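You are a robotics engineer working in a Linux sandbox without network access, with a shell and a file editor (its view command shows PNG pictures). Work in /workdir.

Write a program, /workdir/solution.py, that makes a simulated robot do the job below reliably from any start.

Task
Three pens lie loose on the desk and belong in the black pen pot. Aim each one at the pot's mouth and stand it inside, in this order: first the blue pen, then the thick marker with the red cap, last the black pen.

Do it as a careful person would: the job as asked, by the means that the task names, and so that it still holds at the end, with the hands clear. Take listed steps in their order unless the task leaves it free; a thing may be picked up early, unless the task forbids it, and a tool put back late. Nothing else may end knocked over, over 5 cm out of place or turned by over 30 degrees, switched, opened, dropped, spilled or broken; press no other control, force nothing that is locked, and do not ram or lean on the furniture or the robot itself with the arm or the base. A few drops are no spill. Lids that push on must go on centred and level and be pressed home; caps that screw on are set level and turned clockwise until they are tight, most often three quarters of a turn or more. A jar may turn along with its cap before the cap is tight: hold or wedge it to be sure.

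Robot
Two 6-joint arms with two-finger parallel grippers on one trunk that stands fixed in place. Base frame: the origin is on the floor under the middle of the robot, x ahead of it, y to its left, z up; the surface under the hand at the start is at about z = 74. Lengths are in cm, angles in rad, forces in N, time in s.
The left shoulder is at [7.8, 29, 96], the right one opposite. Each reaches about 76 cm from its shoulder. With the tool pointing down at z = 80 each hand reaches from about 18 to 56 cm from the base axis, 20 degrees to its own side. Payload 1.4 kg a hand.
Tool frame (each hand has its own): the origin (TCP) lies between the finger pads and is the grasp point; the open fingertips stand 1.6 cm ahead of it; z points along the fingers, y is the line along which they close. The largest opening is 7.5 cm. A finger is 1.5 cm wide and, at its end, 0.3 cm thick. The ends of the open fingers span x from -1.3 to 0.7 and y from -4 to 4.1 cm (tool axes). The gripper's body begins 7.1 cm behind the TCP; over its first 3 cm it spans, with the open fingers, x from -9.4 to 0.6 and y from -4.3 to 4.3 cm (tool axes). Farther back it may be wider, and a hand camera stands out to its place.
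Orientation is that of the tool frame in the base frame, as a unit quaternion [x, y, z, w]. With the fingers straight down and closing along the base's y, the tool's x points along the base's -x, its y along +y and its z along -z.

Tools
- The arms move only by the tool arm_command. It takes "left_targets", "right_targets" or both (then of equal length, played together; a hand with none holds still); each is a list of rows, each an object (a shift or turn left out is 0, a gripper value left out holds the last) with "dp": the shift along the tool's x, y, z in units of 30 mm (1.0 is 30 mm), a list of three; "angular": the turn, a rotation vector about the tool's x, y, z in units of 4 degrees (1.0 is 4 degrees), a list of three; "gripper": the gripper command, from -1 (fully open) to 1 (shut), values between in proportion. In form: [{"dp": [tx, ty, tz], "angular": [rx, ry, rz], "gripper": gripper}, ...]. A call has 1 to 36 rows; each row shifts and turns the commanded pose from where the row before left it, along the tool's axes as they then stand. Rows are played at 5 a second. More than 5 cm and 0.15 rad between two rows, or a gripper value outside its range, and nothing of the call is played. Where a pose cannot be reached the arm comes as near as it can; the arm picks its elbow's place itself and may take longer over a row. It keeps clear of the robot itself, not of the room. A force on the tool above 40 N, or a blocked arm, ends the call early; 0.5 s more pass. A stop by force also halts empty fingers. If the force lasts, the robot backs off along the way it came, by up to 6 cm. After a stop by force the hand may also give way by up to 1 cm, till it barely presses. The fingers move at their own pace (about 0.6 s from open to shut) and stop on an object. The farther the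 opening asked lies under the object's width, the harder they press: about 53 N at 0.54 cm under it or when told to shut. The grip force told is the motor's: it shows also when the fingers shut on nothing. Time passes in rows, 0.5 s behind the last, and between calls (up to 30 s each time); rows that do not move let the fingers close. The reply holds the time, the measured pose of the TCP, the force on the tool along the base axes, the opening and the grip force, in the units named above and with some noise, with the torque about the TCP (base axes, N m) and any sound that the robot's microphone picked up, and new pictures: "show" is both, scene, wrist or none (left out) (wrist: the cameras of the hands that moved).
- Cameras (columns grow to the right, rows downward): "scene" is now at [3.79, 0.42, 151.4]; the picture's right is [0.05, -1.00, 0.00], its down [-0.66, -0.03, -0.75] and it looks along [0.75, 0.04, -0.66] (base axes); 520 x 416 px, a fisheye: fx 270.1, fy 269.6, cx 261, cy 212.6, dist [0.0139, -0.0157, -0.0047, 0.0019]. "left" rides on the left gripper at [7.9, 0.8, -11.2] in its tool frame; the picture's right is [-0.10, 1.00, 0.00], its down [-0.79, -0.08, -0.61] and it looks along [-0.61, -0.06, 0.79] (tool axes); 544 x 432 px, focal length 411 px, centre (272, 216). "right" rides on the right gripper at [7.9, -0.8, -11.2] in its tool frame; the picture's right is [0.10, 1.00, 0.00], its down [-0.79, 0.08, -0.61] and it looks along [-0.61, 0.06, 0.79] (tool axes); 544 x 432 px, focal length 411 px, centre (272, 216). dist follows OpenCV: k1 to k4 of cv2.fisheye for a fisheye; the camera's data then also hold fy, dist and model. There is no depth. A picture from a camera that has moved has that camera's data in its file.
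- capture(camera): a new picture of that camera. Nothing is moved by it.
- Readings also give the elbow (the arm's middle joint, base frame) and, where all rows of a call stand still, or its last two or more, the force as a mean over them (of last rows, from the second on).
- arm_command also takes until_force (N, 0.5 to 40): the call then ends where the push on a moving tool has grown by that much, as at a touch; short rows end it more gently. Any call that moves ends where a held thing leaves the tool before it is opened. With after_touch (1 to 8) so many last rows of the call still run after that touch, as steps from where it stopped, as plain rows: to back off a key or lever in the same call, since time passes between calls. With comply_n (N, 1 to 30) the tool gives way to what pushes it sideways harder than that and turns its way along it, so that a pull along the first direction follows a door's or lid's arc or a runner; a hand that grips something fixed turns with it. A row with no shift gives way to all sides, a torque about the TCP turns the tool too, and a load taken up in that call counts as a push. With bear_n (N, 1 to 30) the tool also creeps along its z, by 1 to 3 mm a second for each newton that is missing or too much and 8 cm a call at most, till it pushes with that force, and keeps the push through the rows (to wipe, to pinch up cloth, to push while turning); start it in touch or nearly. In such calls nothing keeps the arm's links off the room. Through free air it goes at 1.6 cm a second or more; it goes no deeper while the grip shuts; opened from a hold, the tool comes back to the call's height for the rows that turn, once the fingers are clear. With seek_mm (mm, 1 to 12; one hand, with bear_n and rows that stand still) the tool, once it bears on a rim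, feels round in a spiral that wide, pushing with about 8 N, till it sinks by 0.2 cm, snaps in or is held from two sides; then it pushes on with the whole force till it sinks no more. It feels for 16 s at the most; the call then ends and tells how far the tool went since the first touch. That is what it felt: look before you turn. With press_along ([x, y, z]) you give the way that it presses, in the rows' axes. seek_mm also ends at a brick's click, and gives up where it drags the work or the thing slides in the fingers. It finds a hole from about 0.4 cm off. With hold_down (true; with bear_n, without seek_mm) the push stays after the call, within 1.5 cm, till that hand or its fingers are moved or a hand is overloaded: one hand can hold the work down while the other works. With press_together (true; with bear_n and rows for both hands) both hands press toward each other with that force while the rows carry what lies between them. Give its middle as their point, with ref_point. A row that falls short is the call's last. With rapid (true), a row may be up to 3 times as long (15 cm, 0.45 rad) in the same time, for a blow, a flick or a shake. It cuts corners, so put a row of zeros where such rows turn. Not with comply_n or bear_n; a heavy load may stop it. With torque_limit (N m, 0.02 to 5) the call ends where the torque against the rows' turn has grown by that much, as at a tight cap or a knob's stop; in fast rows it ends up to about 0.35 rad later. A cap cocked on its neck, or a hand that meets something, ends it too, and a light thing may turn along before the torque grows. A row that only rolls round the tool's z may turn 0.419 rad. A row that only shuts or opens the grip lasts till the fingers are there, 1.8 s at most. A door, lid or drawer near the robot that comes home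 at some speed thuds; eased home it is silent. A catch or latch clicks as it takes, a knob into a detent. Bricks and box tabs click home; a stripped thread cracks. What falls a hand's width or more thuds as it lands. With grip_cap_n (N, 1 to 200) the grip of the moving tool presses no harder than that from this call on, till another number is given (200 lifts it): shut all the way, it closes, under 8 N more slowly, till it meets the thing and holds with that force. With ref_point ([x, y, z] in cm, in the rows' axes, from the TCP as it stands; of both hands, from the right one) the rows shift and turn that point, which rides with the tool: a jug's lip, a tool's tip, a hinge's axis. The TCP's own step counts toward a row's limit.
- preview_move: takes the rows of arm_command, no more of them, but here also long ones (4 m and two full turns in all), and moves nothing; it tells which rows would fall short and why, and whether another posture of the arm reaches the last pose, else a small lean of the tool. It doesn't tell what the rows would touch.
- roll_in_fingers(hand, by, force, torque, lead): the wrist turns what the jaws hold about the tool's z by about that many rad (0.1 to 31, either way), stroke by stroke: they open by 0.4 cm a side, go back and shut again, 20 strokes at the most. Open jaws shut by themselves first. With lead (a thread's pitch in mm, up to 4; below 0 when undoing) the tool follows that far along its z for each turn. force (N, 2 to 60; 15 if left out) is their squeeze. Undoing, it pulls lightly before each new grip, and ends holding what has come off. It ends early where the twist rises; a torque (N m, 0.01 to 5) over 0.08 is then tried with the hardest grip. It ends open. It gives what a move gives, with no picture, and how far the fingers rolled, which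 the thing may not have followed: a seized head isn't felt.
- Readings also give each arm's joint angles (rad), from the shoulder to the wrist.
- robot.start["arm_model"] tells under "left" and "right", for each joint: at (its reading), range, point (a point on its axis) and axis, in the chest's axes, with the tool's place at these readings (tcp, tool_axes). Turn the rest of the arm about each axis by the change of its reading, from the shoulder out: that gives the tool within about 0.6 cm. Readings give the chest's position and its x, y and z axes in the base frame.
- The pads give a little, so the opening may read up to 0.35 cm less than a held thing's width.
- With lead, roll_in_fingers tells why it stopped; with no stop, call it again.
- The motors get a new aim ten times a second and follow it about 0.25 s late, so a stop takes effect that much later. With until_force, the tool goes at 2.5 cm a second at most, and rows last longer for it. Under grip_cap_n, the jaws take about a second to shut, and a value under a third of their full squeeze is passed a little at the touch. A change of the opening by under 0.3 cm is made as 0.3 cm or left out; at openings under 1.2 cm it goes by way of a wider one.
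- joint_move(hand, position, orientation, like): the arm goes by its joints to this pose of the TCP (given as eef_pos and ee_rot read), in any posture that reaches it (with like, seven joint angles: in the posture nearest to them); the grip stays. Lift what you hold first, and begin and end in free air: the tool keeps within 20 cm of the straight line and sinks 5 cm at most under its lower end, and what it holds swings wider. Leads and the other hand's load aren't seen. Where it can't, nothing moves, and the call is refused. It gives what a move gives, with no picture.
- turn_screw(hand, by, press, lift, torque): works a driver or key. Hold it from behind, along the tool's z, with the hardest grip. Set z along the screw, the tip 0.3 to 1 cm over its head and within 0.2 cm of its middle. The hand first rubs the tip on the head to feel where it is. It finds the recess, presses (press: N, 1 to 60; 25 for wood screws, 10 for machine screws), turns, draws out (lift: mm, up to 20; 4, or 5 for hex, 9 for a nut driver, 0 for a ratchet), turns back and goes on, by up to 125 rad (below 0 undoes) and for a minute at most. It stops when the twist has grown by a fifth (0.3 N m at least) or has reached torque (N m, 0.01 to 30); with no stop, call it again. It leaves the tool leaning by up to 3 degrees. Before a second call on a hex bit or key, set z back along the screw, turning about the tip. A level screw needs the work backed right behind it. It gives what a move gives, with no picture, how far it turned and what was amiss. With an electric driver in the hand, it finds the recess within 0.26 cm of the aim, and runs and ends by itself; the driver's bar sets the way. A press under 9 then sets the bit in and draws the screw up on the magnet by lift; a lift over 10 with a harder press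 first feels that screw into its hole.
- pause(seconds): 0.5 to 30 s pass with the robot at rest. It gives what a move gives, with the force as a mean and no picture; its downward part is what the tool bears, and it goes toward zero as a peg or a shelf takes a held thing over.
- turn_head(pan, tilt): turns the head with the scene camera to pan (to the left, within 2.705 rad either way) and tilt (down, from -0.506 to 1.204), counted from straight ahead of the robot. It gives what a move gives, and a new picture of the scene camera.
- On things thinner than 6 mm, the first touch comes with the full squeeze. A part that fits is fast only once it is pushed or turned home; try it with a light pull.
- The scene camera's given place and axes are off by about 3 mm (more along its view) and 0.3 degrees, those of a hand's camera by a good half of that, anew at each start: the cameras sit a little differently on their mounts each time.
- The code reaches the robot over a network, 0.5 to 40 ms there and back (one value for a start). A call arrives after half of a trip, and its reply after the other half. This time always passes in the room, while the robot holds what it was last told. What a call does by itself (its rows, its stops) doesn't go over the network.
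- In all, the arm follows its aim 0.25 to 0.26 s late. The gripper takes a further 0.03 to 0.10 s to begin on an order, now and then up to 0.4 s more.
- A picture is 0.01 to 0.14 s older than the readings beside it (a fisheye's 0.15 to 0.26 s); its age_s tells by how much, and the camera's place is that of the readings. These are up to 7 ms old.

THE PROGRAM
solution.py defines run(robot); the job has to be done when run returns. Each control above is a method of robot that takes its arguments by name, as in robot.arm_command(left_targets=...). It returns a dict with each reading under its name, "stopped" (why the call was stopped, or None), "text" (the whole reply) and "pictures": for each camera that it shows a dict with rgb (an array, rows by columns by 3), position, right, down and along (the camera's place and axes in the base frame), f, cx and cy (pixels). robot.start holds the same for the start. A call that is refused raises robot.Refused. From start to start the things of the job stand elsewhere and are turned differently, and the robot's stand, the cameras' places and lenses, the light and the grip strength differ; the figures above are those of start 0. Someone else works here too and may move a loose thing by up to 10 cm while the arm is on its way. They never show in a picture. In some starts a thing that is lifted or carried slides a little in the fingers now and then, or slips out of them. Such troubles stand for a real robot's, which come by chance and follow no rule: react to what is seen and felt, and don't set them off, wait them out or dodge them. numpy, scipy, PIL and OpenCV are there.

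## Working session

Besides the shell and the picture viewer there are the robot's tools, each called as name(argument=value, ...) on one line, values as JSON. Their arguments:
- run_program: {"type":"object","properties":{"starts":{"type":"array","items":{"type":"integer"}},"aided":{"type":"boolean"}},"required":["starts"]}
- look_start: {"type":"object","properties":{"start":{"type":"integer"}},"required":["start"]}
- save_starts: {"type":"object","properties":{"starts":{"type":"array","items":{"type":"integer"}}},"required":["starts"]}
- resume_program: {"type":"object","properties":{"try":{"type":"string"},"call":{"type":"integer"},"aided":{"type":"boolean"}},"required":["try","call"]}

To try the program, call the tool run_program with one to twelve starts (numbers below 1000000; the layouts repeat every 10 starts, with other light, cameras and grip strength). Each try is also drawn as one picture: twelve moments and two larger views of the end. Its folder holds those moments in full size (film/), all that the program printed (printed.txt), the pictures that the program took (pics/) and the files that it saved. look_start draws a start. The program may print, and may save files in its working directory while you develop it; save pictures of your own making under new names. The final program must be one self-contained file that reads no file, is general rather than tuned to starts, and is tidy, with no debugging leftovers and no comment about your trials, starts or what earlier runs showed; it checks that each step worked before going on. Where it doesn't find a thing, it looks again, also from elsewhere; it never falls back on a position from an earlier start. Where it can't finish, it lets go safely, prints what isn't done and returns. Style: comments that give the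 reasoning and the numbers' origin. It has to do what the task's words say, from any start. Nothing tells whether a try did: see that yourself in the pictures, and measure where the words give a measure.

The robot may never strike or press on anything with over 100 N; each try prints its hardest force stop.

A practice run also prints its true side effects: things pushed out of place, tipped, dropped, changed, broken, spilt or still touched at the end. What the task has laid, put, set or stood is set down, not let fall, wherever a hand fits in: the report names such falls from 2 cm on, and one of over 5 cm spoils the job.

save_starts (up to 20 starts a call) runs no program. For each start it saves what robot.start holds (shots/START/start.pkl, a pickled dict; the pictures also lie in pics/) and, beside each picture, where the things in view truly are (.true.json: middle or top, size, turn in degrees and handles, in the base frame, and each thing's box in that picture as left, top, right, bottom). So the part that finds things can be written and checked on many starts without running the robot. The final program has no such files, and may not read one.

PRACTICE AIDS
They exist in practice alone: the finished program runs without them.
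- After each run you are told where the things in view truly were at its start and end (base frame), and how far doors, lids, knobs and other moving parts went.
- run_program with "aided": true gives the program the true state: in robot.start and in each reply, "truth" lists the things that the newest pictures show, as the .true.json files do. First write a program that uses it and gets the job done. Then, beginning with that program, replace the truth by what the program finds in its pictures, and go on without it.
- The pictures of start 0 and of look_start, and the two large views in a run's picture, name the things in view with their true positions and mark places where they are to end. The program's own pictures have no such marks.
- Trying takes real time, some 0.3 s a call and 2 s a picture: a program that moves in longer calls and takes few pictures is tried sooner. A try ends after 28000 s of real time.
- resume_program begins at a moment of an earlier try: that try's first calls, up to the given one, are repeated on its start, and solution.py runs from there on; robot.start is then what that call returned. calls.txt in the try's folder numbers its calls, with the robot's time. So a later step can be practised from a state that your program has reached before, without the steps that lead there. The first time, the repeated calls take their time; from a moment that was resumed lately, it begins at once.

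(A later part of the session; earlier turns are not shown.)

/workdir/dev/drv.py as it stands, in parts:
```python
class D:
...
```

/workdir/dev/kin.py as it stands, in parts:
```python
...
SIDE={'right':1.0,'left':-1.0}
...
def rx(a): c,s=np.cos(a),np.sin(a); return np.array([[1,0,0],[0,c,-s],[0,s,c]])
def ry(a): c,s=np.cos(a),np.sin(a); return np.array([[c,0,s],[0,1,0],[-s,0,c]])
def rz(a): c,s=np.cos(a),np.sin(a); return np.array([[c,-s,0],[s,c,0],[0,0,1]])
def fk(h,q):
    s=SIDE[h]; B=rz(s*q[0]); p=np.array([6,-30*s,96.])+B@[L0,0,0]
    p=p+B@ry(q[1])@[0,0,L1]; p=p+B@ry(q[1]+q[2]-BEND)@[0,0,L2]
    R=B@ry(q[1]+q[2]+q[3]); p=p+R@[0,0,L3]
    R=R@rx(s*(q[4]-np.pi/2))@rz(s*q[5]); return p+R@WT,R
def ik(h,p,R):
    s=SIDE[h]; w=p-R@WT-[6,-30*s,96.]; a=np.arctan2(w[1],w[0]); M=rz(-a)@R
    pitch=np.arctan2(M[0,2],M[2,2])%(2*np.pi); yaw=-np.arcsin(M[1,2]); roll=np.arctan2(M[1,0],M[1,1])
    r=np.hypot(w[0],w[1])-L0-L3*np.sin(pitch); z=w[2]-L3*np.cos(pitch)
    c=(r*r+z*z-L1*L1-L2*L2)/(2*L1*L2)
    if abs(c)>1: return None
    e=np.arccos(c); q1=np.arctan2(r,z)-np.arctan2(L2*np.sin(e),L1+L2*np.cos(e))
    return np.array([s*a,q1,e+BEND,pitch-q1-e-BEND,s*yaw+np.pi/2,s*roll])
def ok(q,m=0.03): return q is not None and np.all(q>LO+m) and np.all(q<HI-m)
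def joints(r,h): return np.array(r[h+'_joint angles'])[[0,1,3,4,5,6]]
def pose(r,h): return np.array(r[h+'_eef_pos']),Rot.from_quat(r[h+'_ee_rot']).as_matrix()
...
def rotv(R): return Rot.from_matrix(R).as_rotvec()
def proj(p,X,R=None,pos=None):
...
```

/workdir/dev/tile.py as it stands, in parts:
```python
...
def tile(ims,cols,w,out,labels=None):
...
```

```bash
cd /workdir; cat > dev/gt.py <<'E'
# true camera pose of a wrist picture from the known things in it (development only)
import sys; sys.path.insert(0,'/workdir/dev')
from kin import *
from scipy.optimize import least_squares
from scipy.ndimage import map_coordinates as mc
MASK=np.full((432,544),1,np.uint8)
cv2.fillPoly(MASK,[np.array([(0,325),(155,140),(185,150),(185,335),(360,330),(360,140),(390,135),(544,285),(544,432),(0,432)])],0)
def feats(truth,cam):
    # (point, neighbour along the contour, kind, half width): ridges, and edges with dark/red on the side of 'inside'
    F=[]
    for t in truth:
        c=np.array(t['centre'])
        if t['name']=='pen pot':
            for a in np.linspace(0,2*np.pi,40,endpoint=False):
                e=np.array([np.cos(a),np.sin(a),0]); tg=np.array([-e[1],e[0],0])
                F.append((c+3.87*e+[0,0,4.9-.25],tg,'dark',.22))
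                v=c+[0,0,-4.9]-cam; v[2]=0
                if e@v<-.5*np.linalg.norm(v) and np.linalg.norm(v)>10: F.append((c+3.98*e+[0,0,-4.9],tg,'edge',-e))
        elif t['name'] in('pen','marker pen'):
            y=np.radians(t['yaw']); u=np.array([np.cos(y),np.sin(y),0]); w=np.array([-u[1],u[0],0])
            if t['name']=='pen':
                for s in np.linspace(-4.5,4.5,15): F.append((c+s*u,u,'dark',.5))
            else:
                for s in np.r_[np.linspace(3,6,8),-6.3,-6.2,-6.1,-6]: F.append((c+s*u,u,'red',.88))
    return F
def solve(p,truth,R0,t0,vis=None):
    im=p['rgb'].astype(np.float32); g=np.log(cv2.GaussianBlur(im[...,:2].mean(2),(0,0),.7)+5); red=-np.log((im[...,0]+5)/(im[...,1]+5))
    F=feats(truth,t0); X=np.array([f[0] for f in F]); T=np.array([f[1] for f in F])
    cam=lambda x:(Rot.from_rotvec(np.radians(x[:3])).as_matrix()@R0,t0+x[3:]); x=np.zeros(6)
    S=lambda I,uv:mc(I,[uv[...,1]-.5,uv[...,0]-.5],order=1,mode='nearest')
    def score(x,offs):
        uv=proj(p,X,*cam(x)); d=proj(p,X+T*.1,*cam(x))-uv; d/=np.linalg.norm(d,axis=1)[:,None]; n=np.c_[-d[:,1],d[:,0]]
        val=(uv[:,0]>8)&(uv[:,0]<536)&(uv[:,1]>8)&(uv[:,1]<424)&(S(MASK,uv)>0); sc=np.zeros((len(F),len(offs)))
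        for i,f in enumerate(F):
            if not val[i]: continue
            P=uv[i]+(offs[:,None]*n[i] if offs.ndim==1 else offs)
            if f[2]=='edge':
                sg=np.sign((proj(p,X[i]+f[3]*.1,*cam(x))[0]-uv[i])@n[i]); sc[i]=S(g,P-1.5*sg*n[i])-S(g,P+1.5*sg*n[i])
            else:
                w=f[3]*411/((X[i]-cam(x)[1])@cam(x)[0][:,2]); I=g if f[2]=='dark' else red
                sc[i]=(S(I,P+(w+1.5)*n[i])+S(I,P-(w+1.5)*n[i])-S(I,P+(w-1.5)*n[i])-S(I,P-(w-1.5)*n[i]))/2
        return uv,n,val,sc
    G=np.array([(a,b) for a in range(-30,31,2) for b in range(-30,31,2)],float); best=None
    for roll in(-3,-1.5,0,1.5,3):
        for dz in (-1,0,1):
            xx=np.r_[R0[:,2]*roll,R0[:,2]*dz]; uv,n,val,sc=score(xx,G); s=sc.sum(0)
            if best is None or s.max()>best[0]: best=(s.max(),xx,G[s.argmax()])
    x=best[1].copy(); x[:3]+=np.degrees(R0@[best[2][1]/411,-best[2][0]/411,0])*.9
    for rg in(7,5,3,2):
        offs=np.arange(-rg,rg+.01,.2); uv,n,val,sc=score(x,offs); val&=sc.max(1)>.15; tgt=uv+offs[sc.argmax(1)][:,None]*n
        r=least_squares(lambda x:np.r_[((proj(p,X,*cam(x))-tgt)*n).sum(1)[val],x*.1],x,loss='cauchy',f_scale=rg/3); x=r.x
    C=np.linalg.inv(r.jac.T@r.jac)
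    if vis is not None:
        o=p['rgb'][...,::-1].copy()
        for q in proj(p,X,*cam(x))[val]: cv2.circle(o,(int(q[0]),int(q[1])),2,(0,255,0),-1)
        vis.append(o)
    return cam(x),(X[val],tgt[val],n[val]),np.median(abs(r.fun)),np.sqrt(np.trace(C[3:,3:]))
if __name__=='__main__':
    L=pickle.load(open(sys.argv[1]+'/log.pkl','rb')); V=[(l[1],l[3]) for l in L if l[0]=='cal']; vis=[]; O=[]
    truth=[l for l in L if l[0]=='head'][0][3]['truth']
    for h,r in V:
        p=r['pictures'][h]; Rc=np.c_[p['right'],p['down'],p['along']]; t,R=pose(r,h)
        (R2,t2),obs,e,sd=solve(p,truth,Rc,p['position'],vis); dR=R2@Rc.T; dt=t2+dR@(t-p['position'])-t
        print(h[0],joints(r,h),'rot w',np.degrees(rotv(dR)),'rot t',np.degrees(rotv(dR))@R,'tcp w',dt,'n %d e %.2f sd %.2f'%(len(obs[0]),e,sd)); O.append((h,r,obs,e,sd))
    pickle.dump(O,open(sys.argv[1]+'/obs.pkl','wb'))
    from tile import tile; tile(vis,6,260,'/workdir/dev/t.png')
E
time python3 dev/gt.py runs/003_start5
```

```text
r [ 0.34  0.73  0.84  1.4   1.6  -1.68] rot w [ 2.12 -3.36 -1.95] rot t [ 3.85 -0.13  2.18] tcp w [-0.27 -0.17  0.63] n 84 e 0.29 sd 0.57
r [ 0.44  0.34  1.57  0.97  1.69 -0.93] rot w [ 2.42 -2.62 -1.95] rot t [ 2.19 -2.3   2.54] tcp w [-0.43  0.11  0.56] n 68 e 0.32 sd 0.75
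r [0.63 0.67 1.03 1.36 1.77 0.45] rot w [ 2.87 -2.62 -1.65] rot t [-2.07 -2.77  2.43] tcp w [-0.16  0.45  0.03] n 51 e 0.32 sd 0.57
r [0.12 0.55 1.2  1.32 1.13 0.34] rot w [ 0.72 -2.23 -1.76] rot t [-1.26 -2.57  0.64] tcp w [-0.02  0.06  0.53] n 70 e 0.48 sd 0.61
r [ 0.57  0.53  1.34  1.04  1.89 -1.51] rot w [ 4.18 -1.91 -1.62] rot t [ 2.89 -2.21  3.24] tcp w [-0.02 -0.27 -0.14] n 50 e 0.26 sd 0.75
r [0.22 0.28 1.65 0.89 1.19 1.13] rot w [ 0.93 -3.48 -1.04] rot t [-3.29 -1.75 -0.38] tcp w [-0.51  0.22  0.91] n 27 e 0.14 sd 1.17
r [0.76 0.7  1.13 1.28 1.98 0.38] rot w [ 2.6  -3.39 -1.56] rot t [-0.76 -3.22  3.11] tcp w [-0.51  0.72 -0.31] n 51 e 0.34 sd 0.63
r [0.23 0.72 1.15 1.15 1.21 0.89] rot w [ 1.97 -2.98 -1.48] rot t [-3.55 -1.5   0.35] tcp w [-0.55 -0.34  0.75] n 27 e 0.18 sd 0.93
r [0.33 0.78 1.07 1.15 1.39 0.26] rot w [ 2.3  -3.95 -2.15] rot t [-1.8  -4.5   1.42] tcp w [-0.45 -0.16  0.26] n 50 e 0.24 sd 0.33
r [0.61 0.43 1.49 0.93 1.7  1.44] rot w [ 1.91 -2.68 -1.54] rot t [-3.   -0.81  1.89] tcp w [-0.36  0.76  0.83] n 40 e 0.35 sd 0.39
r [ 0.47  0.83  0.86  1.38  1.68 -0.71] rot w [ 1.15 -3.79 -2.71] rot t [ 3.01 -2.16  3.05] tcp w [-0.75  0.99  0.05] n 39 e 0.21 sd 0.80
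r [ 0.27  0.42  1.42  1.11  1.46 -0.79] rot w [ 1.37 -3.92 -1.86] rot t [ 3.12 -2.98  1.43] tcp w [-0.61  0.16  0.58] n 50 e 0.35 sd 1.22
l [0.57 0.82 0.91 1.22 1.54 0.83] rot w [2.9  1.93 5.64] rot t [-3.91  0.22 -5.35] tcp w [ 0.16  1.32 -0.11] n 57 e 0.29 sd 0.24
l [ 0.85  0.61  1.26  1.15  2.02 -0.26] rot w [2.98 0.96 5.9 ] rot t [-0.62  5.38 -3.92] tcp w [ 0.71  1.23 -0.01] n 57 e 0.26 sd 0.31
l [0.79 0.4  1.51 0.9  1.75 1.25] rot w [2.34 2.61 4.89] rot t [-4.51  0.   -3.98] tcp w [ 0.96  1.46 -0.41] n 82 e 0.34 sd 0.28
l [0.34 0.68 1.19 1.07 1.2  0.48] rot w [ 0.33 -1.91  2.32] rot t [-0.15 -2.71 -1.35] tcp w [-1.95  1.8  -0.31] n 51 e 0.30 sd 0.34
l [0.74 0.73 1.07 1.07 1.79 1.85] rot w [2.73 0.66 5.84] rot t [-2.43 -3.88 -4.59] tcp w [ 0.9   1.53 -0.53] n 66 e 0.31 sd 0.28
l [0.55 0.51 1.4  0.86 1.49 1.71] rot w [2.26 3.13 4.61] rot t [-3.17 -2.42 -4.5 ] tcp w [ 0.69  1.43 -1.07] n 65 e 0.29 sd 0.28
l [0.45 0.58 1.1  1.24 1.33 0.79] rot w [3.62 3.04 6.27] rot t [-4.32 -0.35 -6.55] tcp w [-0.2   0.48 -0.34] n 70 e 0.29 sd 0.41
l [ 0.38  0.5   1.36  1.03  1.44 -1.05] rot w [2.91 4.82 4.22] rot t [ 3.39  4.17 -4.54] tcp w [-0.21  0.92 -0.39] n 56 e 0.31 sd 0.62
l [ 0.45  0.24  1.82  0.61  1.58 -1.48] rot w [2.61 3.39 4.81] rot t [ 3.91  3.34 -3.88] tcp w [-0.18  1.38 -0.76] n 68 e 0.38 sd 0.27
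l [0.45 0.96 0.69 1.36 1.38 0.28] rot w [3.67 3.51 0.59] rot t [-3.04  3.92 -1.24] tcp w [ 0.05  1.22 -0.18] n 52 e 0.31 sd 0.19
l [ 0.57  0.44  1.54  0.81  1.71 -1.29] rot w [2.21 3.15 5.79] rot t [ 3.81  3.29 -4.79] tcp w [-0.12  1.56 -0.73] n 64 e 0.32 sd 0.23
l [ 0.61  0.83  1.02  1.08  1.74 -1.46] rot w [ 4.06  2.35 -0.13] rot t [3.89 2.32 1.24] tcp w [ 0.3   1.53 -0.2 ] n 36 e 0.33 sd 0.75
real	0m9.060s
user	0m8.990s
sys	0m0.160s
```

View /workdir/dev/t.png

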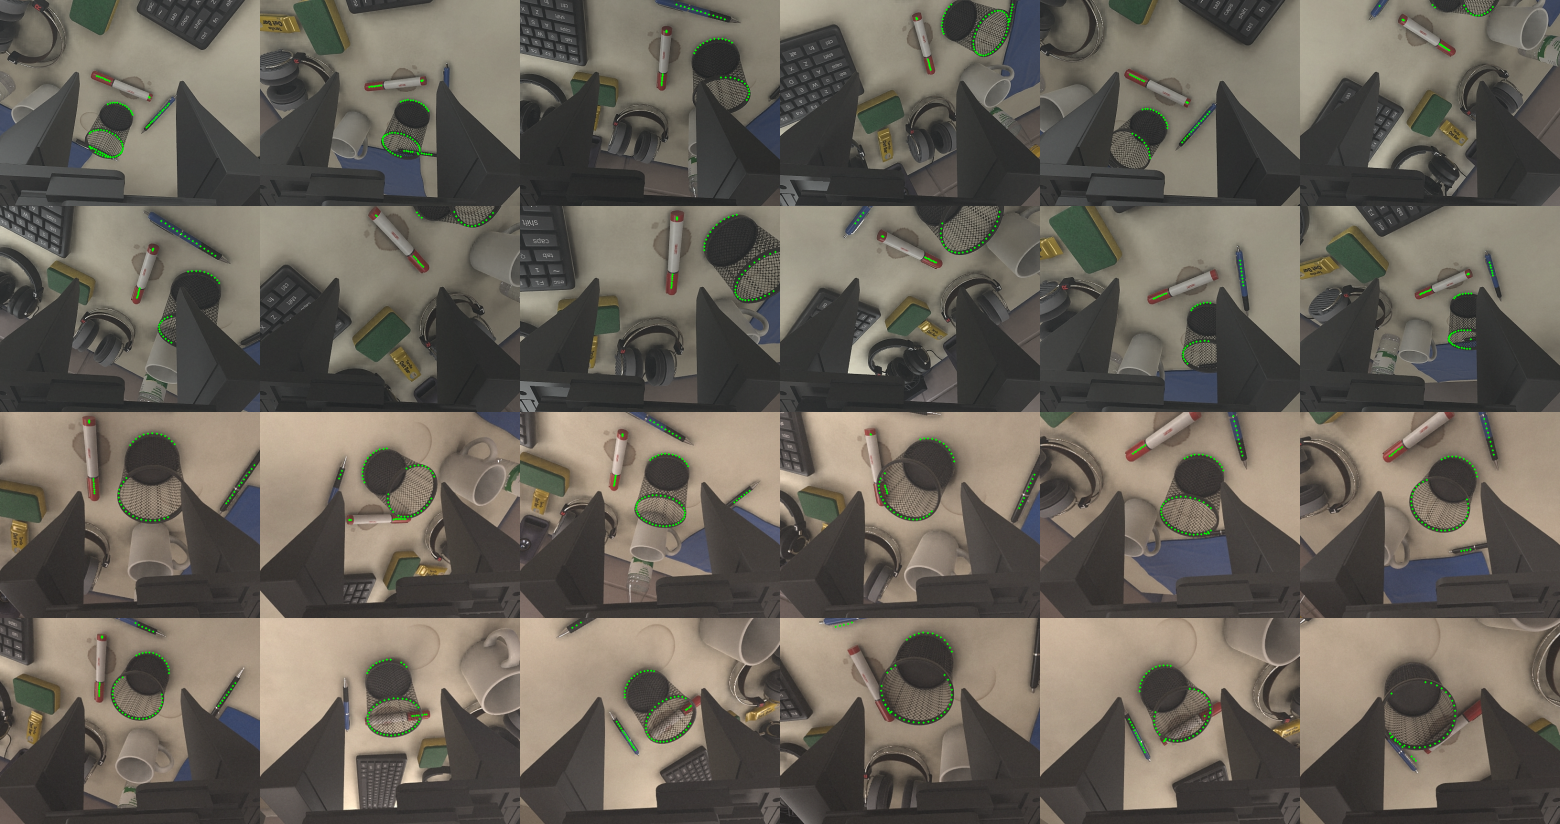

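```bash
cd /workdir; cat > dev/e4.py <<'E'
import sys; sys.path.insert(0,'dev')
from kin import *
from scipy.optimize import least_squares
O=pickle.load(open(sys.argv[1]+'/obs.pkl','rb'))
rv=lambda x:Rot.from_rotvec(np.radians(x)).as_matrix()
def m_joint(x,h,q): return fk(h,q+np.radians(x))
def m_jw(x,h,q): t,R=fk(h,q+np.radians(x[:6])); return t+x[6:9],R
def m_jt(x,h,q): t,R=fk(h,q+np.radians(x[:6])); return t+R@x[6:9],R
def m_world(x,h,q): t,R=fk(h,q); return t+x[3:6],rv(x[:3])@R
def m_tcp(x,h,q): t,R=fk(h,q); return t+x[4:7],fk(h,q+np.radians([x[0],0,0,x[1],x[2],x[3]]))[1]
def m_base(x,h,q):
    t,R=fk(h,q+np.radians(x[:6])); b=np.array([6,-30*SIDE[h],90]); D=rv([x[6],x[7],0]); return b+D@(t-b)+x[8:11],D@R
for h in SIDE:
    V=[o for o in O if o[0]==h]
    for name,n,m in(('joint',6,m_joint),('jw',9,m_jw),('jt',9,m_jt),('world',6,m_world),('tcp',7,m_tcp),('base',11,m_base)):
        def res(x):
            o=[]
            for _,r,(X,tg,nn),e,sd in V:
                p=r['pictures'][h]; q=joints(r,h); t,R=fk(h,q); Rc=np.c_[p['right'],p['down'],p['along']]; t2,R2=m(x,h,q)
                o.append(((proj(p,X,R2@R.T@Rc,t2+R2@R.T@(p['position']-t))-tg)*nn).sum(1))
            return o
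        r=least_squares(lambda x:np.r_[np.concatenate(res(x)),x*.1],np.zeros(n),loss='soft_l1')
        print(h,name,r.x,'med %.2f'%np.median(abs(r.fun)),np.round([np.median(abs(o)) for o in res(r.x)],1))
E
time python3 dev/e4.py runs/003_start5
```

```text
right joint [ 0.02 -0.61  0.46 -1.96 -0.69  1.25] med 1.44 [0.8 2.2 0.7 1.5 0.8 1.3 1.7 3.4 3.3 1.7 1.9 1.2]
right jw [-0.01  0.07  0.95 -4.01 -0.69  1.57 -1.   -0.51  0.76] med 0.83 [0.7 0.6 0.7 0.6 1.3 0.7 0.8 1.5 1.9 1.2 1.2 0.6]
right jt [-0.13 -0.07  0.47 -2.44 -0.75  0.71  0.21 -0.12 -0.82] med 1.13 [1.  1.5 1.2 0.7 0.8 0.6 1.2 1.4 1.7 1.1 1.9 1.3]
right world [ 2.18 -2.11 -1.58  0.09  0.37  0.02] med 2.20 [1.  2.6 2.  6.2 2.  2.6 5.  5.3 2.9 2.4 1.6 1. ]
right tcp [-1.16 -4.36 -0.8   0.72 -0.49  0.08  0.18] med 1.08 [0.7 0.5 1.1 2.2 0.8 0.8 3.3 1.5 2.8 3.2 0.5 0.5]
right base [-0.15  1.34  0.53 -4.06 -0.61  1.77  0.16 -1.51 -1.38 -0.35  0.34] med 0.79 [0.6 0.7 0.5 0.7 0.9 1.  0.4 1.2 1.7 1.  1.4 0.6]
left joint [-1.19  0.63 -0.61  2.9   1.72  3.18] med 2.16 [2.1 3.2 1.5 4.8 2.5 2.1 1.9 2.1 2.  3.7 1.8 3.2]
left jw [-2.11 -1.12 -1.1   6.36  1.56  2.65  0.94 -1.45 -1.41] med 0.92 [1.4 0.7 0.6 0.6 0.8 0.9 1.4 0.8 0.7 1.8 1.  2.4]
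left jt [-1.1  -1.02  0.12  3.22  1.79  3.12  0.02 -0.04  0.95] med 1.52 [2.1 0.9 2.1 1.3 0.9 1.4 1.1 2.1 1.7 1.3 1.3 3.1]
left world [ 3.67  1.7   2.26  0.03  1.36 -0.36] med 3.35 [1.3 8.7 2.2 8.7 3.8 4.1 5.2 4.1 1.8 5.  2.7 3. ]
left tcp [-1.41  4.45  2.3   0.63  0.23  1.16 -0.42] med 2.80 [2.7 6.8 2.5 4.7 3.2 3.3 2.2 2.9 1.9 2.7 2.5 4.3]
left base [-1.96 -0.28 -1.03  6.09  1.52  2.73 -0.16 -0.81  0.96 -1.34 -1.42] med 0.89 [1.4 0.5 0.6 0.8 0.7 0.9 1.2 0.7 0.7 1.5 0.8 2. ]
real	0m2.886s
user	0m2.997s
sys	0m0.068s
```

```bash
cd /workdir; cat > dev/e5.py <<'E'
import sys; sys.path.insert(0,'dev')
from kin import *; import json
rad=np.radians; UP=np.array([0,0,1.])
def hull(h,w):
    P=[]
    for z,xb,th in((1.6,-.7,.3),(0,-2,.8),(-2.2,-3.9,1.6),(-4,-6,2.4),(-5.2,-9.3,2.7),(-7.1,-9.4,2.7)):
        for x in np.linspace(xb,.7,int((.7-xb)/2)+2):
            for s in(-1,1): P.append((x,s*(w/2+th),z,0))
    for z in(-7.1,-9):
        for x in np.linspace(-9.4,.6,5):
            for y in(-4.3,-2,0,2,4.3): P.append((x,y,z,0))
    for z in(-11,-14,-17,-20,-24): P.append((-4.4,0,z,4.2))
    P+= [(8.7,-.9*SIDE[h],-12.3,2.3),(5,0,-12.5,1),(2.5,0,-12.7,1)]
    return np.array(P)
def clear(h,p,R,w,pot,top=9.8,rr=4.0):
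    H=hull(h,w); X=H[:,:3]@R.T+p; a=np.hypot(*(X[:,:2]-pot[:2]).T)-rr; b=X[:,2]-74-top
    dp=(np.where((a>0)&(b>0),np.hypot(a,b),np.maximum(a,b))-H[:,3]).min()
    return dp,(X[:,2]-74-H[:,3])[H[:,2]<-4.5].min()
def inserts(h,pot,dt,ln):
    out=[]
    for lean in(0,5,10,15,20):
        for az in range(-180,180,15):
            R=rz(rad(az))@ry(np.pi+np.sign(dt[0])*rad(lean)-np.arctan2(dt[0],dt[2])); d=R@dt
            foot=np.r_[pot[:2],74.4]+np.r_[d[:2],0]*4.7; p=foot-d*ln-R@[0,0,1.0]
            if ok(ik(h,p,R),.08) and ok(ik(h,p+[0,0,14],R),.05):
                c=clear(h,p,R,2.5,pot)
                if c[0]>.7 and c[1]>3.5: out.append((lean,az))
        if out: return out[0][0],[o[1] for o in out]
for s in range(10):
    T=json.load(open(f'shots/{s}/pics/000_scene.true.json'))['things']; pot=np.array(T[1]['centre'])
    for t in (T[0],T[2],T[3]):
        c=np.array(t['centre']); u=rz(rad(t['yaw']))[:,0]; L=t['size'][0]; res=[]
        for h in SIDE:
            for case in(1,-1):
              for e in(1,-1):
                best=None
                for tilt in range(-20,41,5):
                    for side in((0,) if L>14 else (0,-10,10)):
                        d=-e*u; x=case*d; R0=np.c_[x,np.cross(-UP,x),-UP]; R=R0@rx(rad(side))@ry(case*rad(tilt))
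                        p=c+e*u*(L/2-2.3)-R@[0,0,1.0]
                        if not ok(ik(h,p,R),.08) or not ok(ik(h,p+[0,0,6],R)): continue
                        cl=clear(h,p,R,t['size'][2]+2,pot)
                        if cl[0]<1.3 or cl[1]<3.4: continue
                        I=inserts(h,pot,R.T@d,L-2.3)
                        if I and (best is None or I[0]+abs(side)<best[0]): best=(I[0]+abs(side),f'{h[0]}{"AB"[case<0]} t{tilt} s{side} c{cl[0]:.1f} lean{I[0]} az{min(I[1])}..{max(I[1])}')
                if best: res.append(best[1])
        print(s,t['name'][:6],t['yaw'],' | '.join(res))
E
time python3 dev/e5.py
```

```text
0 pen -90.0 rA t10 s0 c5.8 lean0 az-30..90 | rB t15 s0 c4.0 lean0 az150..150
0 marker 99.0 
0 pen -15.0 lB t20 s0 c3.2 lean0 az90..90
1 pen -108.0 
1 marker -13.0 
1 pen 177.0 
2 pen 157.0 rA t0 s0 c3.3 lean10 az-30..90 | rB t25 s0 c3.3 lean0 az150..150 | lB t25 s0 c3.3 lean0 az-150..-150
2 marker -90.0 rA t15 s0 c9.0 lean0 az-30..90 | rB t35 s0 c10.0 lean0 az150..150
2 pen -90.0 lA t10 s0 c8.0 lean0 az-90..30 | lB t25 s0 c8.5 lean0 az-150..-150
3 pen -90.0 rA t10 s0 c5.8 lean0 az-30..90 | rB t20 s0 c4.7 lean0 az-90..-90
3 marker -148.0 rB t35 s0 c3.0 lean0 az-90..-90
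3 pen 69.0 rB t20 s0 c2.8 lean0 az-90..-90 | lA t10 s0 c10.0 lean0 az-90..30 | lA t10 s0 c2.3 lean0 az-90..30 | lB t15 s0 c6.8 lean0 az-150..-150 | lB t15 s0 c3.1 lean0 az-150..-150
4 pen -90.0 rA t10 s0 c5.8 lean0 az-30..90
4 marker -16.0 
4 pen -19.0 
5 pen 89.0 rB t20 s0 c1.7 lean0 az-75..150
5 marker 11.0 lB t35 s-10 c2.4 lean0 az-150..90
5 pen -177.0 lA t-5 s0 c7.0 lean20 az-90..30 | lB t25 s0 c6.5 lean0 az-150..90
6 pen -39.0 rA t5 s0 c6.0 lean5 az-30..90 | rA t10 s0 c4.1 lean0 az-30..90 | rB t25 s0 c3.5 lean0 az150..150 | lB t25 s0 c3.5 lean0 az-150..-150
6 marker 88.0 rA t20 s0 c10.7 lean0 az-30..90 | rB t35 s10 c9.9 lean0 az150..150
6 pen -175.0 rB t25 s0 c5.9 lean0 az150..150 | lA t-5 s0 c5.1 lean20 az-90..30 | lB t25 s0 c5.9 lean0 az-150..-150
7 pen -90.0 rA t10 s0 c5.8 lean0 az-30..105 | rB t10 s0 c3.3 lean0 az-75..-75
7 marker 14.0 rB t35 s0 c3.5 lean0 az-75..150 | lB t35 s10 c1.9 lean0 az-150..75
7 pen -80.0 lA t10 s0 c9.3 lean0 az-105..30 | lB t10 s0 c8.0 lean0 az75..75
8 pen -90.0 rA t10 s0 c5.8 lean0 az-30..90 | rB t20 s0 c4.7 lean0 az-90..-90
8 marker -104.0 rA t15 s0 c8.1 lean0 az-30..90 | rB t35 s0 c7.9 lean0 az-90..-90
8 pen -56.0 lB t15 s0 c7.6 lean0 az-150..-150
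9 pen -38.0 rA t0 s0 c5.9 lean10 az-30..90 | rA t10 s0 c3.3 lean0 az-30..90 | rB t25 s0 c2.9 lean0 az150..150 | lB t25 s0 c2.9 lean0 az-150..-150
9 marker -90.0 rA t15 s0 c9.0 lean0 az-30..90 | rB t35 s0 c10.0 lean0 az150..150
9 pen -92.0 lA t10 s0 c8.4 lean0 az-90..30 | lB t25 s0 c7.7 lean0 az-150..-150
real	0m4.989s
user	0m4.899s
sys	0m0.075s
```

```bash
mkdir -p /workdir/src; cd /workdir; cat > src/10_base.py <<'E'
import itertools
from dataclasses import dataclass, replace

import cv2
import numpy as np
from scipy.ndimage import map_coordinates
from scipy.optimize import least_squares
from scipy.spatial.transform import Rotation

# ---------------------------------------------------------------- the things

DESK_Z = 74.0                       # from the robot's description; a touch confirms it at each grip
POT_RADIUS, POT_HEIGHT = 4.0, 9.8   # outer size of the mesh pot
POT_WALL = 0.3                      # its rolled rim and its floor are about this thick
RIM_Z, FLOOR_Z = DESK_Z + POT_HEIGHT, DESK_Z + POT_WALL
UP = np.array([0.0, 0.0, 1.0])
DEG = np.pi / 180


@dataclass(frozen=True)
class Kind:
    name: str
    length: float
    radius: float
    hold: float     # how far from an end the barrel is full width, plus half a finger


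BLUE = Kind("blue pen", 14.2, 0.5, 2.4)
MARKER = Kind("marker with the red cap", 13.5, 0.9, 1.7)
BLACK = Kind("black pen", 14.2, 0.5, 2.4)
ORDER = (BLUE, MARKER, BLACK)


@dataclass
class Pen:
    kind: Kind
    centre: np.ndarray
    axis: np.ndarray    # toward the marker's cap or a ballpoint's button
    score: float = 0.0

    def points(self, n=9):
        return self.centre + np.linspace(-0.5, 0.5, n)[:, None] * self.kind.length * self.axis

    def moved(self, pose):
        return replace(self, centre=apply(pose, self.centre), axis=pose[:3, :3] @ self.axis)


class Setback(Exception):
    """A step did not work; the robot looks again and starts that pen anew."""


# ------------------------------------------------------------------ geometry
# Poses are 4 x 4 matrices. All helpers also take whole stacks of them.

def turn(axis, angle):
    angle = np.asarray(angle, float)
    i, j = {"x": (1, 2), "y": (2, 0), "z": (0, 1)}[axis]
    pose = np.tile(np.eye(4), angle.shape + (1, 1))
    pose[..., i, i] = pose[..., j, j] = np.cos(angle)
    pose[..., j, i], pose[..., i, j] = np.sin(angle), -np.sin(angle)
    return pose


def shift(vector):
    vector = np.asarray(vector, float)
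    pose = np.tile(np.eye(4), vector.shape[:-1] + (1, 1))
    pose[..., :3, 3] = vector
    return pose


def nudge(rotation_vector, vector):
    pose = shift(vector)
    pose[:3, :3] = Rotation.from_rotvec(rotation_vector).as_matrix()
    return pose


def apply(pose, points):
    moved = np.atleast_2d(points) @ np.swapaxes(pose[..., :3, :3], -1, -2) + pose[..., None, :3, 3]
    return moved[..., 0, :] if np.ndim(points) == 1 else moved


def rotation_of(pose):
    return Rotation.from_matrix(pose[..., :3, :3]).as_rotvec()


def norm(vectors):
    return np.linalg.norm(vectors, axis=-1)


def unit(vectors):
    return vectors / np.maximum(norm(vectors), 1e-9)[..., None]


def level(angle):
    """The level unit vector with this heading."""
    return np.stack([np.cos(angle), np.sin(angle), np.zeros_like(angle)], -1)


def heading(vector):
    return np.arctan2(vector[..., 1], vector[..., 0])


def grid(*values):
    """All combinations of the given values, as one flat array for each."""
    return [a.ravel() for a in np.meshgrid(*[np.asarray(v, float) for v in values], indexing="ij")]


def span(half, step):
    n = int(round(half / step))
    return np.arange(-n, n + 1) * step


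inverse = np.linalg.inv
E
cat > src/20_arm.py <<'E'


# ------------------------------------------------------------------- the arm
# Link lengths and joint ranges are those of robot.start["arm_model"]. Its third
# joint is fixed and left out. The left arm mirrors the right one.

SHOULDER_OUT, UPPER_ARM, FOREARM, WRIST = 2.0, 26.4, 25.22, 7.4
FOREARM_BEND = 0.2402
WRIST_TO_TCP = np.array([4.4, 0.0, 16.63])
JOINT_LOW = np.array([-2.583, -1.536, 0.035, -1.536, 0.035, -2.059])
JOINT_HIGH = np.array([3.019, 2.059, 3.054, 1.536, 3.107, 2.059])
MAX_OPENING = 7.5


class Arm:
    """One arm: its kinematics, what it was last told, and how far its readings are off."""

    def __init__(self, robot, name):
        self.robot, self.name = robot, name
        self.side = 1.0 if name == "right" else -1.0
        self.shoulder = np.array([6.0, -30.0 * self.side, 96.0])
        self.error = np.zeros(9)    # six joint zero offsets and a shift of the base
        self.reply = robot.start
        self.aim = self.read_pose(self.joints)
        self.mount = inverse(self.aim) @ camera_pose(robot.start["pictures"][name])
        self.held = None            # the gripped Pen, in the tool's frame

    @property
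    def joints(self):
        return np.delete(self.reply[self.name + "_joint angles"], 2)

    @property
    def opening(self):
        return self.reply[self.name + "_opening"]

    @property
    def pose(self):
        return self.true_pose(self.joints)

    def read_pose(self, q):
        """The tool's pose as the motors tell it."""
        q = np.moveaxis(q, -1, 0)
        return (shift(self.shoulder) @ turn("z", self.side * q[0]) @ shift([SHOULDER_OUT, 0, 0])
                @ turn("y", q[1]) @ shift(UPPER_ARM * UP)
                @ turn("y", q[2] - FOREARM_BEND) @ shift(FOREARM * UP)
                @ turn("y", q[3] + FOREARM_BEND) @ shift(WRIST * UP)
                @ turn("x", self.side * (q[4] - np.pi / 2)) @ turn("z", self.side * q[5])
                @ shift(WRIST_TO_TCP))

    def true_pose(self, q, error=None):
        error = self.error if error is None else error
        return shift(error[6:]) @ self.read_pose(q + error[:6])

    def solve(self, pose):
        """Joint readings for a true pose, and the room (rad) to the nearest limit; below 0 is out of reach."""
        wrist = apply(pose, -WRIST_TO_TCP) - self.shoulder - self.error[6:]
        swing = heading(wrist)
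        m = turn("z", -swing) @ pose
        pitch = np.arctan2(m[..., 0, 2], m[..., 2, 2]) % (2 * np.pi)
        out = norm(wrist[..., :2]) - SHOULDER_OUT - WRIST * np.sin(pitch)
        high = wrist[..., 2] - WRIST * np.cos(pitch)
        elbow = np.arccos(np.clip((out ** 2 + high ** 2 - UPPER_ARM ** 2 - FOREARM ** 2)
                                  / (2 * UPPER_ARM * FOREARM), -1, 1))
        lift = np.arctan2(out, high) - np.arctan2(FOREARM * np.sin(elbow), UPPER_ARM + FOREARM * np.cos(elbow))
        q = np.stack([self.side * swing, lift, elbow + FOREARM_BEND, pitch - lift - elbow - FOREARM_BEND,
                      np.pi / 2 - self.side * np.arcsin(np.clip(m[..., 1, 2], -1, 1)),
                      self.side * np.arctan2(m[..., 1, 0], m[..., 1, 1])], -1) - self.error[:6]
        # An elbow within 0.3 rad of straight counts as a limit: there the arm can't correct outward.
        return q, np.minimum(np.minimum(q - JOINT_LOW, JOINT_HIGH - q).min(-1), elbow - 0.3)

    def command(self, rows, **options):
        self.reply = self.robot.arm_command(**{self.name + "_targets": rows}, **options)
        if self.reply["stopped"]:
            self.aim = self.read_pose(self.joints)      # a stop leaves the aim where the tool got to
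            raise Setback(f"the {self.name} arm stopped: {self.reply['stopped']}")

    def play(self, aims, rest=0):
        """Send the tool through these motor-frame poses, one row each, then stand still for some rows."""
        aims = list(aims) + [aims[-1]] * rest
        for first in range(0, len(aims), 36):           # 36 rows are the most for one call
            rows = []
            for aim in aims[first:first + 36]:
                step = inverse(self.aim) @ aim
                rows.append({"dp": (step[:3, 3] / 3.0).tolist(),
                             "angular": (rotation_of(step) / (4 * DEG)).tolist()})
                self.aim = aim
            self.command(rows)

    def follow(self, route, pace=1.0):
        """Move along a list of joint postures, starting and ending softly.

        At pace 1 a row is at most 3.5 cm and 0.12 rad, which leaves room to the limits of 5 cm and 0.15 rad.
        """
        q = between(route, 20)
        poses = self.read_pose(q)
        steps = inverse(poses[:-1]) @ poses[1:]
        rows = np.maximum(norm(steps[:, :3, 3]) / 3.5, norm(rotation_of(steps)) / 0.12) / pace
        done = np.r_[0, np.cumsum(rows + 1e-9)]
        speed = np.r_[0.33, 0.67, np.ones(max(int(np.ceil(done[-1])) - 2, 0)), 0.67, 0.33]
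        share = np.cumsum(speed) / speed.sum()
        poses = self.read_pose(np.stack([np.interp(share * done[-1], done, joint) for joint in q.T], -1))
        # The tool trails its aim. That lead is faded out on the way, so the first row doesn't jump.
        lead = inverse(self.read_pose(q[0])) @ self.aim
        self.play([pose @ nudge((1 - s) * rotation_of(lead), (1 - s) * lead[:3, 3])
                   for pose, s in zip(poses, share)], rest=1)

    def glide(self, target, step=1.0, rest=1):
        """Go straight to a true pose nearby. The aim keeps its lead, so friction and sag cancel."""
        q, room = self.solve(target)
        if room < -0.1:
            raise Setback(f"the {self.name} arm can't reach")
        way = inverse(self.read_pose(self.joints)) @ self.read_pose(q)
        n = int(max(norm(way[:3, 3]) / step, norm(rotation_of(way)) / 0.06)) + 1
        self.play([self.aim @ nudge(s * rotation_of(way), s * way[:3, 3]) for s in np.arange(1, n + 1) / n], rest)

    def settle(self, target, within=0.25):
        for _ in range(3):
            off = inverse(self.pose) @ target
            if norm(off[:3, 3]) < within and norm(rotation_of(off)) < 1.5 * DEG:
                break
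            self.glide(target)

    def set_opening(self, width, rows=1, **options):
        """Move the fingers; with several rows they go there gradually."""
        widths = np.linspace(self.opening, width, rows + 1)[1:]
        self.command([{"gripper": float(np.clip(1 - 2 * w / MAX_OPENING, -1, 1))} for w in widths], **options)

    def look(self):
        """A picture of this hand's camera, placed with the arm's calibration."""
        self.command([{}], show="wrist")
        return View(self.reply["pictures"][self.name], self.pose @ self.mount)


def between(route, n):
    """Postures along a route, n to each leg."""
    return np.concatenate([np.linspace(a, b, n, endpoint=False) for a, b in zip(route, route[1:])] + [route[-1:]])
E
cat > src/30_view.py <<'E'


# --------------------------------------------------------------- the cameras

def camera_pose(picture):
    pose = shift(picture["position"])
    pose[:3, :3] = Rotation.from_matrix(np.c_[picture["right"], picture["down"], picture["along"]]).as_matrix()
    return pose


class View:
    def __init__(self, picture, pose=None):
        self.picture = picture
        self.pose = camera_pose(picture) if pose is None else pose
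E
cat > dev/views.py <<'E'

def viewing_posture(arm, target, bearing, dip, distance, roll):
    b, d, r, s = grid(span(40, 10), span(15, 5), span(12, 4), span(45, 15))
    cost = (b / 20) ** 2 + (d / 10) ** 2 + (r / 6) ** 2 + (s / 30) ** 2
    toward = heading(target - arm.shoulder) + arm.side * (bearing + b) * DEG
    cameras = (shift(target) @ turn("z", toward) @ turn("y", np.pi / 2 + (dip + d) * DEG) @ shift(-(distance + r)[:, None] * UP)
               @ turn("z", np.pi / 2 + arm.side * (roll + s) * DEG) @ turn("x", -9 * DEG))
    poses = cameras @ inverse(arm.mount)
    q, room = arm.solve(poses)
    cost[(room < 0.08) | (poses[:, 2, 3] < 91)] = np.inf
    i = np.argmin(cost)
    return q[i], cost[i]
def park(arm):
    return arm.solve(shift([26, -32 * arm.side, 100]) @ turn("y", np.pi - 0.1))[0]
E
cat > dev/e6.py <<'E'
import pickle,types
exec(''.join(open(f).read() for f in('src/10_base.py','src/20_arm.py','src/30_view.py','dev/views.py')))
np.set_printoptions(precision=2,suppress=True,linewidth=170)
robot=types.SimpleNamespace(start=pickle.load(open('shots/0/start.pkl','rb'))); arm=Arm(robot,'right')
prior=np.array([2*DEG,1.5*DEG,1.5*DEG,5*DEG,2*DEG,3*DEG,1.5,1.5,1.5])
def jac(f,n): 
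    f0=f(np.zeros(n)); return np.stack([(f(np.eye(n)[i]*1e-5)-f0)/1e-5 for i in range(n)],1)
def info(q,pot):
    a=np.linspace(0,2*np.pi,24,endpoint=False); X=np.r_[pot+4*level(a)+9.6*UP,pot+4*level(a[6:18])]; T=np.r_[level(a+np.pi/2),level(a[6:18]+np.pi/2)]
    def pr(e,X): Y=apply(inverse(arm.true_pose(q,e)@arm.mount),X); return 411*Y[:,:2]/Y[:,2:]
    t=unit(pr(np.zeros(9),X+.01*T)-pr(np.zeros(9),X)); n=np.c_[-t[:,1],t[:,0]]
    J=jac(lambda e:(pr(e,X)*n).sum(1),9); C=np.eye(len(X))*.6**2+J@np.diag(np.r_[[.25*DEG]*6,[.1]*3]**2)@J.T
    return J.T@np.linalg.solve(C,J)
pot=np.array([55,0,74.]); G=[shift([55,-10,75.5])@turn('z',a)@turn('y',np.pi-.2) for a in(0,1.4)]+[shift([40,-12,75.5])@turn('y',np.pi+.2),shift([55,0,98])@turn('z',.7)@turn('y',1.85)]
JG=[]
for g in G:
    q=arm.solve(g)[0]; JG.append(jac(lambda e:np.r_[arm.true_pose(q,e)[:3,3],rotation_of(inverse(g)@arm.true_pose(q,e))/DEG],9))
def ev(I):
    C=np.linalg.inv(I+np.diag(prior**-2)); return np.array([[np.sqrt(np.trace((J@C@J.T)[k:k+3,k:k+3])) for k in(0,3)] for J in JG])
cand={}
for v in itertools.product((-40,-20,0,30,60),(35,50,65),(30,42),(-60,-30,0,30,60)):
    q,c=viewing_posture(arm,pot+5*UP,*v)
    if c==0: cand[v]=(info(q,pot),q)
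S=[(30,35,42,0)]
for k in range(4):
    I=sum(cand[s][0] for s in S); print(S[-1],cand[S[-1]][1],arm.true_pose(cand[S[-1]][1])[:3,3],ev(I).ravel())
    S.append(min(cand,key=lambda v:(ev(I+cand[v][0])*[1,.3]).sum()))
print(S[-1],ev(sum(cand[s][0] for s in S)).ravel())
E
python3 dev/e6.py
```

```text
(30, 35, 42, 0) [ 0.19  0.32  1.52  1.    1.22 -0.73] [ 44.38 -19.63  96.47] [1.03 2.48 1.05 2.31 1.   2.43 1.15 2.53]
(0, 50, 30, -60) [ 0.8   0.68  1.29  0.86  2.09 -0.63] [45.9  -4.05 92.  ] [0.52 1.36 0.51 1.37 0.61 1.37 0.43 1.38]
(30, 35, 42, -60) [ 0.37 -0.16  2.32  0.18  1.51 -1.42] [ 43.01 -19.36  95.88] [0.43 1.29 0.43 1.3  0.53 1.3  0.33 1.3 ]
(-20, 65, 30, 60) [0.36 0.82 0.96 1.13 1.18 1.26] [49.15 -2.54 94.08] [0.36 1.27 0.36 1.27 0.49 1.27 0.29 1.27]
(0, 50, 30, 0) [0.33 1.26 0.33 1.26 0.47 1.26 0.26 1.26]
```

```bash
cd /workdir; cat > dev/x3.py <<'E'

import pickle
def run(robot):
    arms=[Arm(robot,n) for n in('right','left')]; log=[]
    for a in arms: a.follow([a.joints,park(a)])
    r=robot.turn_head(pan=0.0,tilt=0.98); log.append(('head',None,r))
    r=robot.capture(camera='scene'); log.append(('scene',None,r))
    pot=np.array([t['centre'] for t in r['truth'] if t['name']=='pen pot'][0])
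    for a in arms:
        for v in ((-20,60,32,40),(0,50,32,-50),(50,55,34,-20),(30,35,42,0)):
            q,c=viewing_posture(a,pot+(4*UP if v[1]==35 else 0),*v); a.follow([a.joints,q]); a.look(); log.append(('cal',a.name,a.reply))
        log.append(('scene',a.name,robot.capture(camera='scene')))
        a.follow([a.joints,park(a)])
    pickle.dump(log,open('log.pkl','wb'))
E
cat src/10_base.py src/20_arm.py src/30_view.py dev/views.py dev/x3.py > solution.py
```

```text
(no output)
```

run_program(starts=[20,21,22,23,24,25,26,27,28,29], aided=true)

```text
start 20: the program ran to its end; ended at 43 s after 24 calls; force stops 0; side effects: none; picture: runs/004_start20/film.png
truly, at the start (base frame, cm): pen middle [50.5, -5.5, 74.5], turned -90.0 degrees; pen pot middle [54.0, 5.0, 78.9], turned -90.0 degrees; marker pen middle [60.6, -7.2, 74.9], turned 99.0 degrees; pen middle [51.1, 16.4, 74.5], turned -15.0 degrees; keyboard middle [56.5, -40.0, 75.3], turned -88.0 degrees
truly, at the end (base frame, cm): pen middle [50.5, -5.5, 74.5], turned -90.0 degrees; pen pot middle [54.0, 5.0, 78.9], turned -90.0 degrees; marker pen middle [60.6, -7.2, 74.9], turned 99.0 degrees; pen middle [51.1, 16.4, 74.5], turned -15.0 degrees; keyboard middle [56.5, -40.0, 75.3], turned -88.0 degrees

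start 21: the program ran to its end; ended at 46 s after 24 calls; force stops 0; side effects: none; picture: runs/004_start21/film.png
truly, at the start (base frame, cm): pen middle [54.8, -12.4, 74.5], turned -108.0 degrees; pen pot middle [63.1, -1.5, 78.9], turned 92.0 degrees; marker pen middle [66.1, -10.2, 74.9], turned -13.0 degrees; pen middle [58.0, 14.8, 74.5], turned 177.0 degrees
truly, at the end (base frame, cm): pen middle [54.8, -12.4, 74.5], turned -108.0 degrees; pen pot middle [63.1, -1.5, 78.9], turned 92.0 degrees; marker pen middle [66.1, -10.2, 74.9], turned -13.0 degrees; pen middle [58.0, 14.8, 74.5], turned 177.0 degrees

start 22: the program ran to its end; ended at 42 s after 24 calls; force stops 0; side effects: none; picture: runs/004_start22/film.png
truly, at the start (base frame, cm): pen middle [47.5, -9.6, 74.5], turned 157.0 degrees; pen pot middle [54.0, 0.0, 78.9], turned -90.0 degrees; marker pen middle [58.5, -13.5, 74.9], turned -90.0 degrees; pen middle [50.5, 13.5, 74.5], turned -90.0 degrees; keyboard middle [56.5, -45.0, 75.3], turned -88.0 degrees
truly, at the end (base frame, cm): pen middle [47.5, -9.6, 74.5], turned 157.0 degrees; pen pot middle [54.0, 0.0, 78.9], turned -90.0 degrees; marker pen middle [58.5, -13.5, 74.9], turned -90.0 degrees; pen middle [50.5, 13.5, 74.5], turned -90.0 degrees; keyboard middle [56.5, -45.0, 75.3], turned -88.0 degrees

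start 23: the program ran to its end; ended at 42 s after 24 calls; force stops 0; side effects: none; picture: runs/004_start23/film.png
truly, at the start (base frame, cm): pen middle [50.5, -15.5, 74.5], turned -90.0 degrees; pen pot middle [54.0, -5.0, 78.9], turned -90.0 degrees; marker pen middle [59.6, -14.7, 74.9], turned -148.0 degrees; pen middle [48.1, 9.3, 74.5], turned 69.0 degrees
truly, at the end (base frame, cm): pen middle [50.5, -15.5, 74.5], turned -90.0 degrees; pen pot middle [54.0, -5.0, 78.9], turned -90.0 degrees; marker pen middle [59.6, -14.7, 74.9], turned -148.0 degrees; pen middle [48.1, 9.3, 74.5], turned 69.0 degrees; keyboard middle [56.5, -50.0, 75.3], turned -88.0 degrees

start 24: the program ran to its end; ended at 43 s after 24 calls; force stops 0; side effects: none; picture: runs/004_start24/film.png
truly, at the start (base frame, cm): pen middle [55.5, -10.5, 74.5], turned -90.0 degrees; pen pot middle [59.0, 0.0, 78.9], turned -90.0 degrees; marker pen middle [65.2, -11.6, 74.9], turned -16.0 degrees; pen middle [56.3, 12.6, 74.5], turned -19.0 degrees
truly, at the end (base frame, cm): pen middle [55.5, -10.5, 74.5], turned -90.0 degrees; pen pot middle [59.0, 0.0, 78.9], turned -90.0 degrees; marker pen middle [65.2, -11.6, 74.9], turned -16.0 degrees; pen middle [56.3, 12.6, 74.5], turned -19.0 degrees

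start 25: the program ran to its end; ended at 42 s after 24 calls; force stops 0; side effects: none; picture: runs/004_start25/film.png
truly, at the start (base frame, cm): pen middle [42.4, -1.2, 74.5], turned 89.0 degrees; pen pot middle [49.8, 5.3, 78.9], turned 169.0 degrees; marker pen middle [52.7, -3.5, 74.9], turned 11.0 degrees; pen middle [49.1, 20.0, 74.5], turned -177.0 degrees
truly, at the end (base frame, cm): pen middle [42.4, -1.2, 74.5], turned 89.0 degrees; pen pot middle [49.8, 5.3, 78.9], turned 169.0 degrees; marker pen middle [52.7, -3.5, 74.9], turned 11.0 degrees; pen middle [49.1, 20.0, 74.5], turned -177.0 degrees; keyboard middle [51.5, -40.0, 75.3], turned -88.0 degrees

start 26: the program ran to its end; ended at 41 s after 24 calls; force stops 0; side effects: none; picture: runs/004_start26/film.png
truly, at the start (base frame, cm): pen middle [48.2, -10.3, 74.5], turned -39.0 degrees; pen pot middle [54.0, 0.0, 78.9], turned -90.0 degrees; marker pen middle [59.6, -13.7, 74.9], turned 88.0 degrees; pen middle [48.2, 12.9, 74.5], turned -175.0 degrees
truly, at the end (base frame, cm): pen middle [48.2, -10.3, 74.5], turned -39.0 degrees; pen pot middle [54.0, 0.0, 78.9], turned -90.0 degrees; marker pen middle [59.6, -13.7, 74.9], turned 88.0 degrees; pen middle [48.2, 12.9, 74.5], turned -175.0 degrees; keyboard middle [56.5, -45.0, 75.3], turned -88.0 degrees

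start 27: the program ran to its end; ended at 42 s after 24 calls; force stops 0; side effects: none; picture: runs/004_start27/film.png
truly, at the start (base frame, cm): pen middle [45.5, -10.5, 74.5], turned -90.0 degrees; pen pot middle [49.0, 0.0, 78.9], turned -90.0 degrees; marker pen middle [55.1, -10.9, 74.9], turned 14.0 degrees; pen middle [43.5, 14.5, 74.5], turned -80.0 degrees; keyboard middle [51.5, -45.0, 75.3], turned -88.0 degrees
truly, at the end (base frame, cm): pen middle [45.5, -10.5, 74.5], turned -90.0 degrees; pen pot middle [49.0, 0.0, 78.9], turned -90.0 degrees; marker pen middle [55.1, -10.9, 74.9], turned 14.0 degrees; pen middle [43.5, 14.5, 74.5], turned -80.0 degrees; keyboard middle [51.5, -45.0, 75.3], turned -88.0 degrees

start 28: the program ran to its end; ended at 43 s after 24 calls; force stops 0; side effects: none; picture: runs/004_start28/film.png
truly, at the start (base frame, cm): pen middle [50.5, -15.5, 74.5], turned -90.0 degrees; pen pot middle [54.0, -5.0, 78.9], turned -90.0 degrees; marker pen middle [58.3, -17.5, 74.9], turned -104.0 degrees; pen middle [47.6, 7.5, 74.5], turned -56.0 degrees
truly, at the end (base frame, cm): pen middle [50.5, -15.5, 74.5], turned -90.0 degrees; pen pot middle [54.0, -5.0, 78.9], turned -90.0 degrees; marker pen middle [58.3, -17.5, 74.9], turned -104.0 degrees; pen middle [47.6, 7.5, 74.5], turned -56.0 degrees; keyboard middle [56.5, -50.0, 75.3], turned -88.0 degrees

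start 29: the program ran to its end; ended at 41 s after 24 calls; force stops 0; side effects: none; picture: runs/004_start29/film.png
truly, at the start (base frame, cm): pen middle [49.5, -10.6, 74.5], turned -38.0 degrees; pen pot middle [54.0, 0.0, 78.9], turned -90.0 degrees; marker pen middle [58.5, -13.5, 74.9], turned -90.0 degrees; pen middle [47.9, 12.7, 74.5], turned -92.0 degrees
truly, at the end (base frame, cm): pen middle [49.5, -10.6, 74.5], turned -38.0 degrees; pen pot middle [54.0, 0.0, 78.9], turned -90.0 degrees; marker pen middle [58.5, -13.5, 74.9], turned -90.0 degrees; pen middle [47.9, 12.7, 74.5], turned -92.0 degrees; keyboard middle [56.5, -45.0, 75.3], turned -88.0 degrees
```

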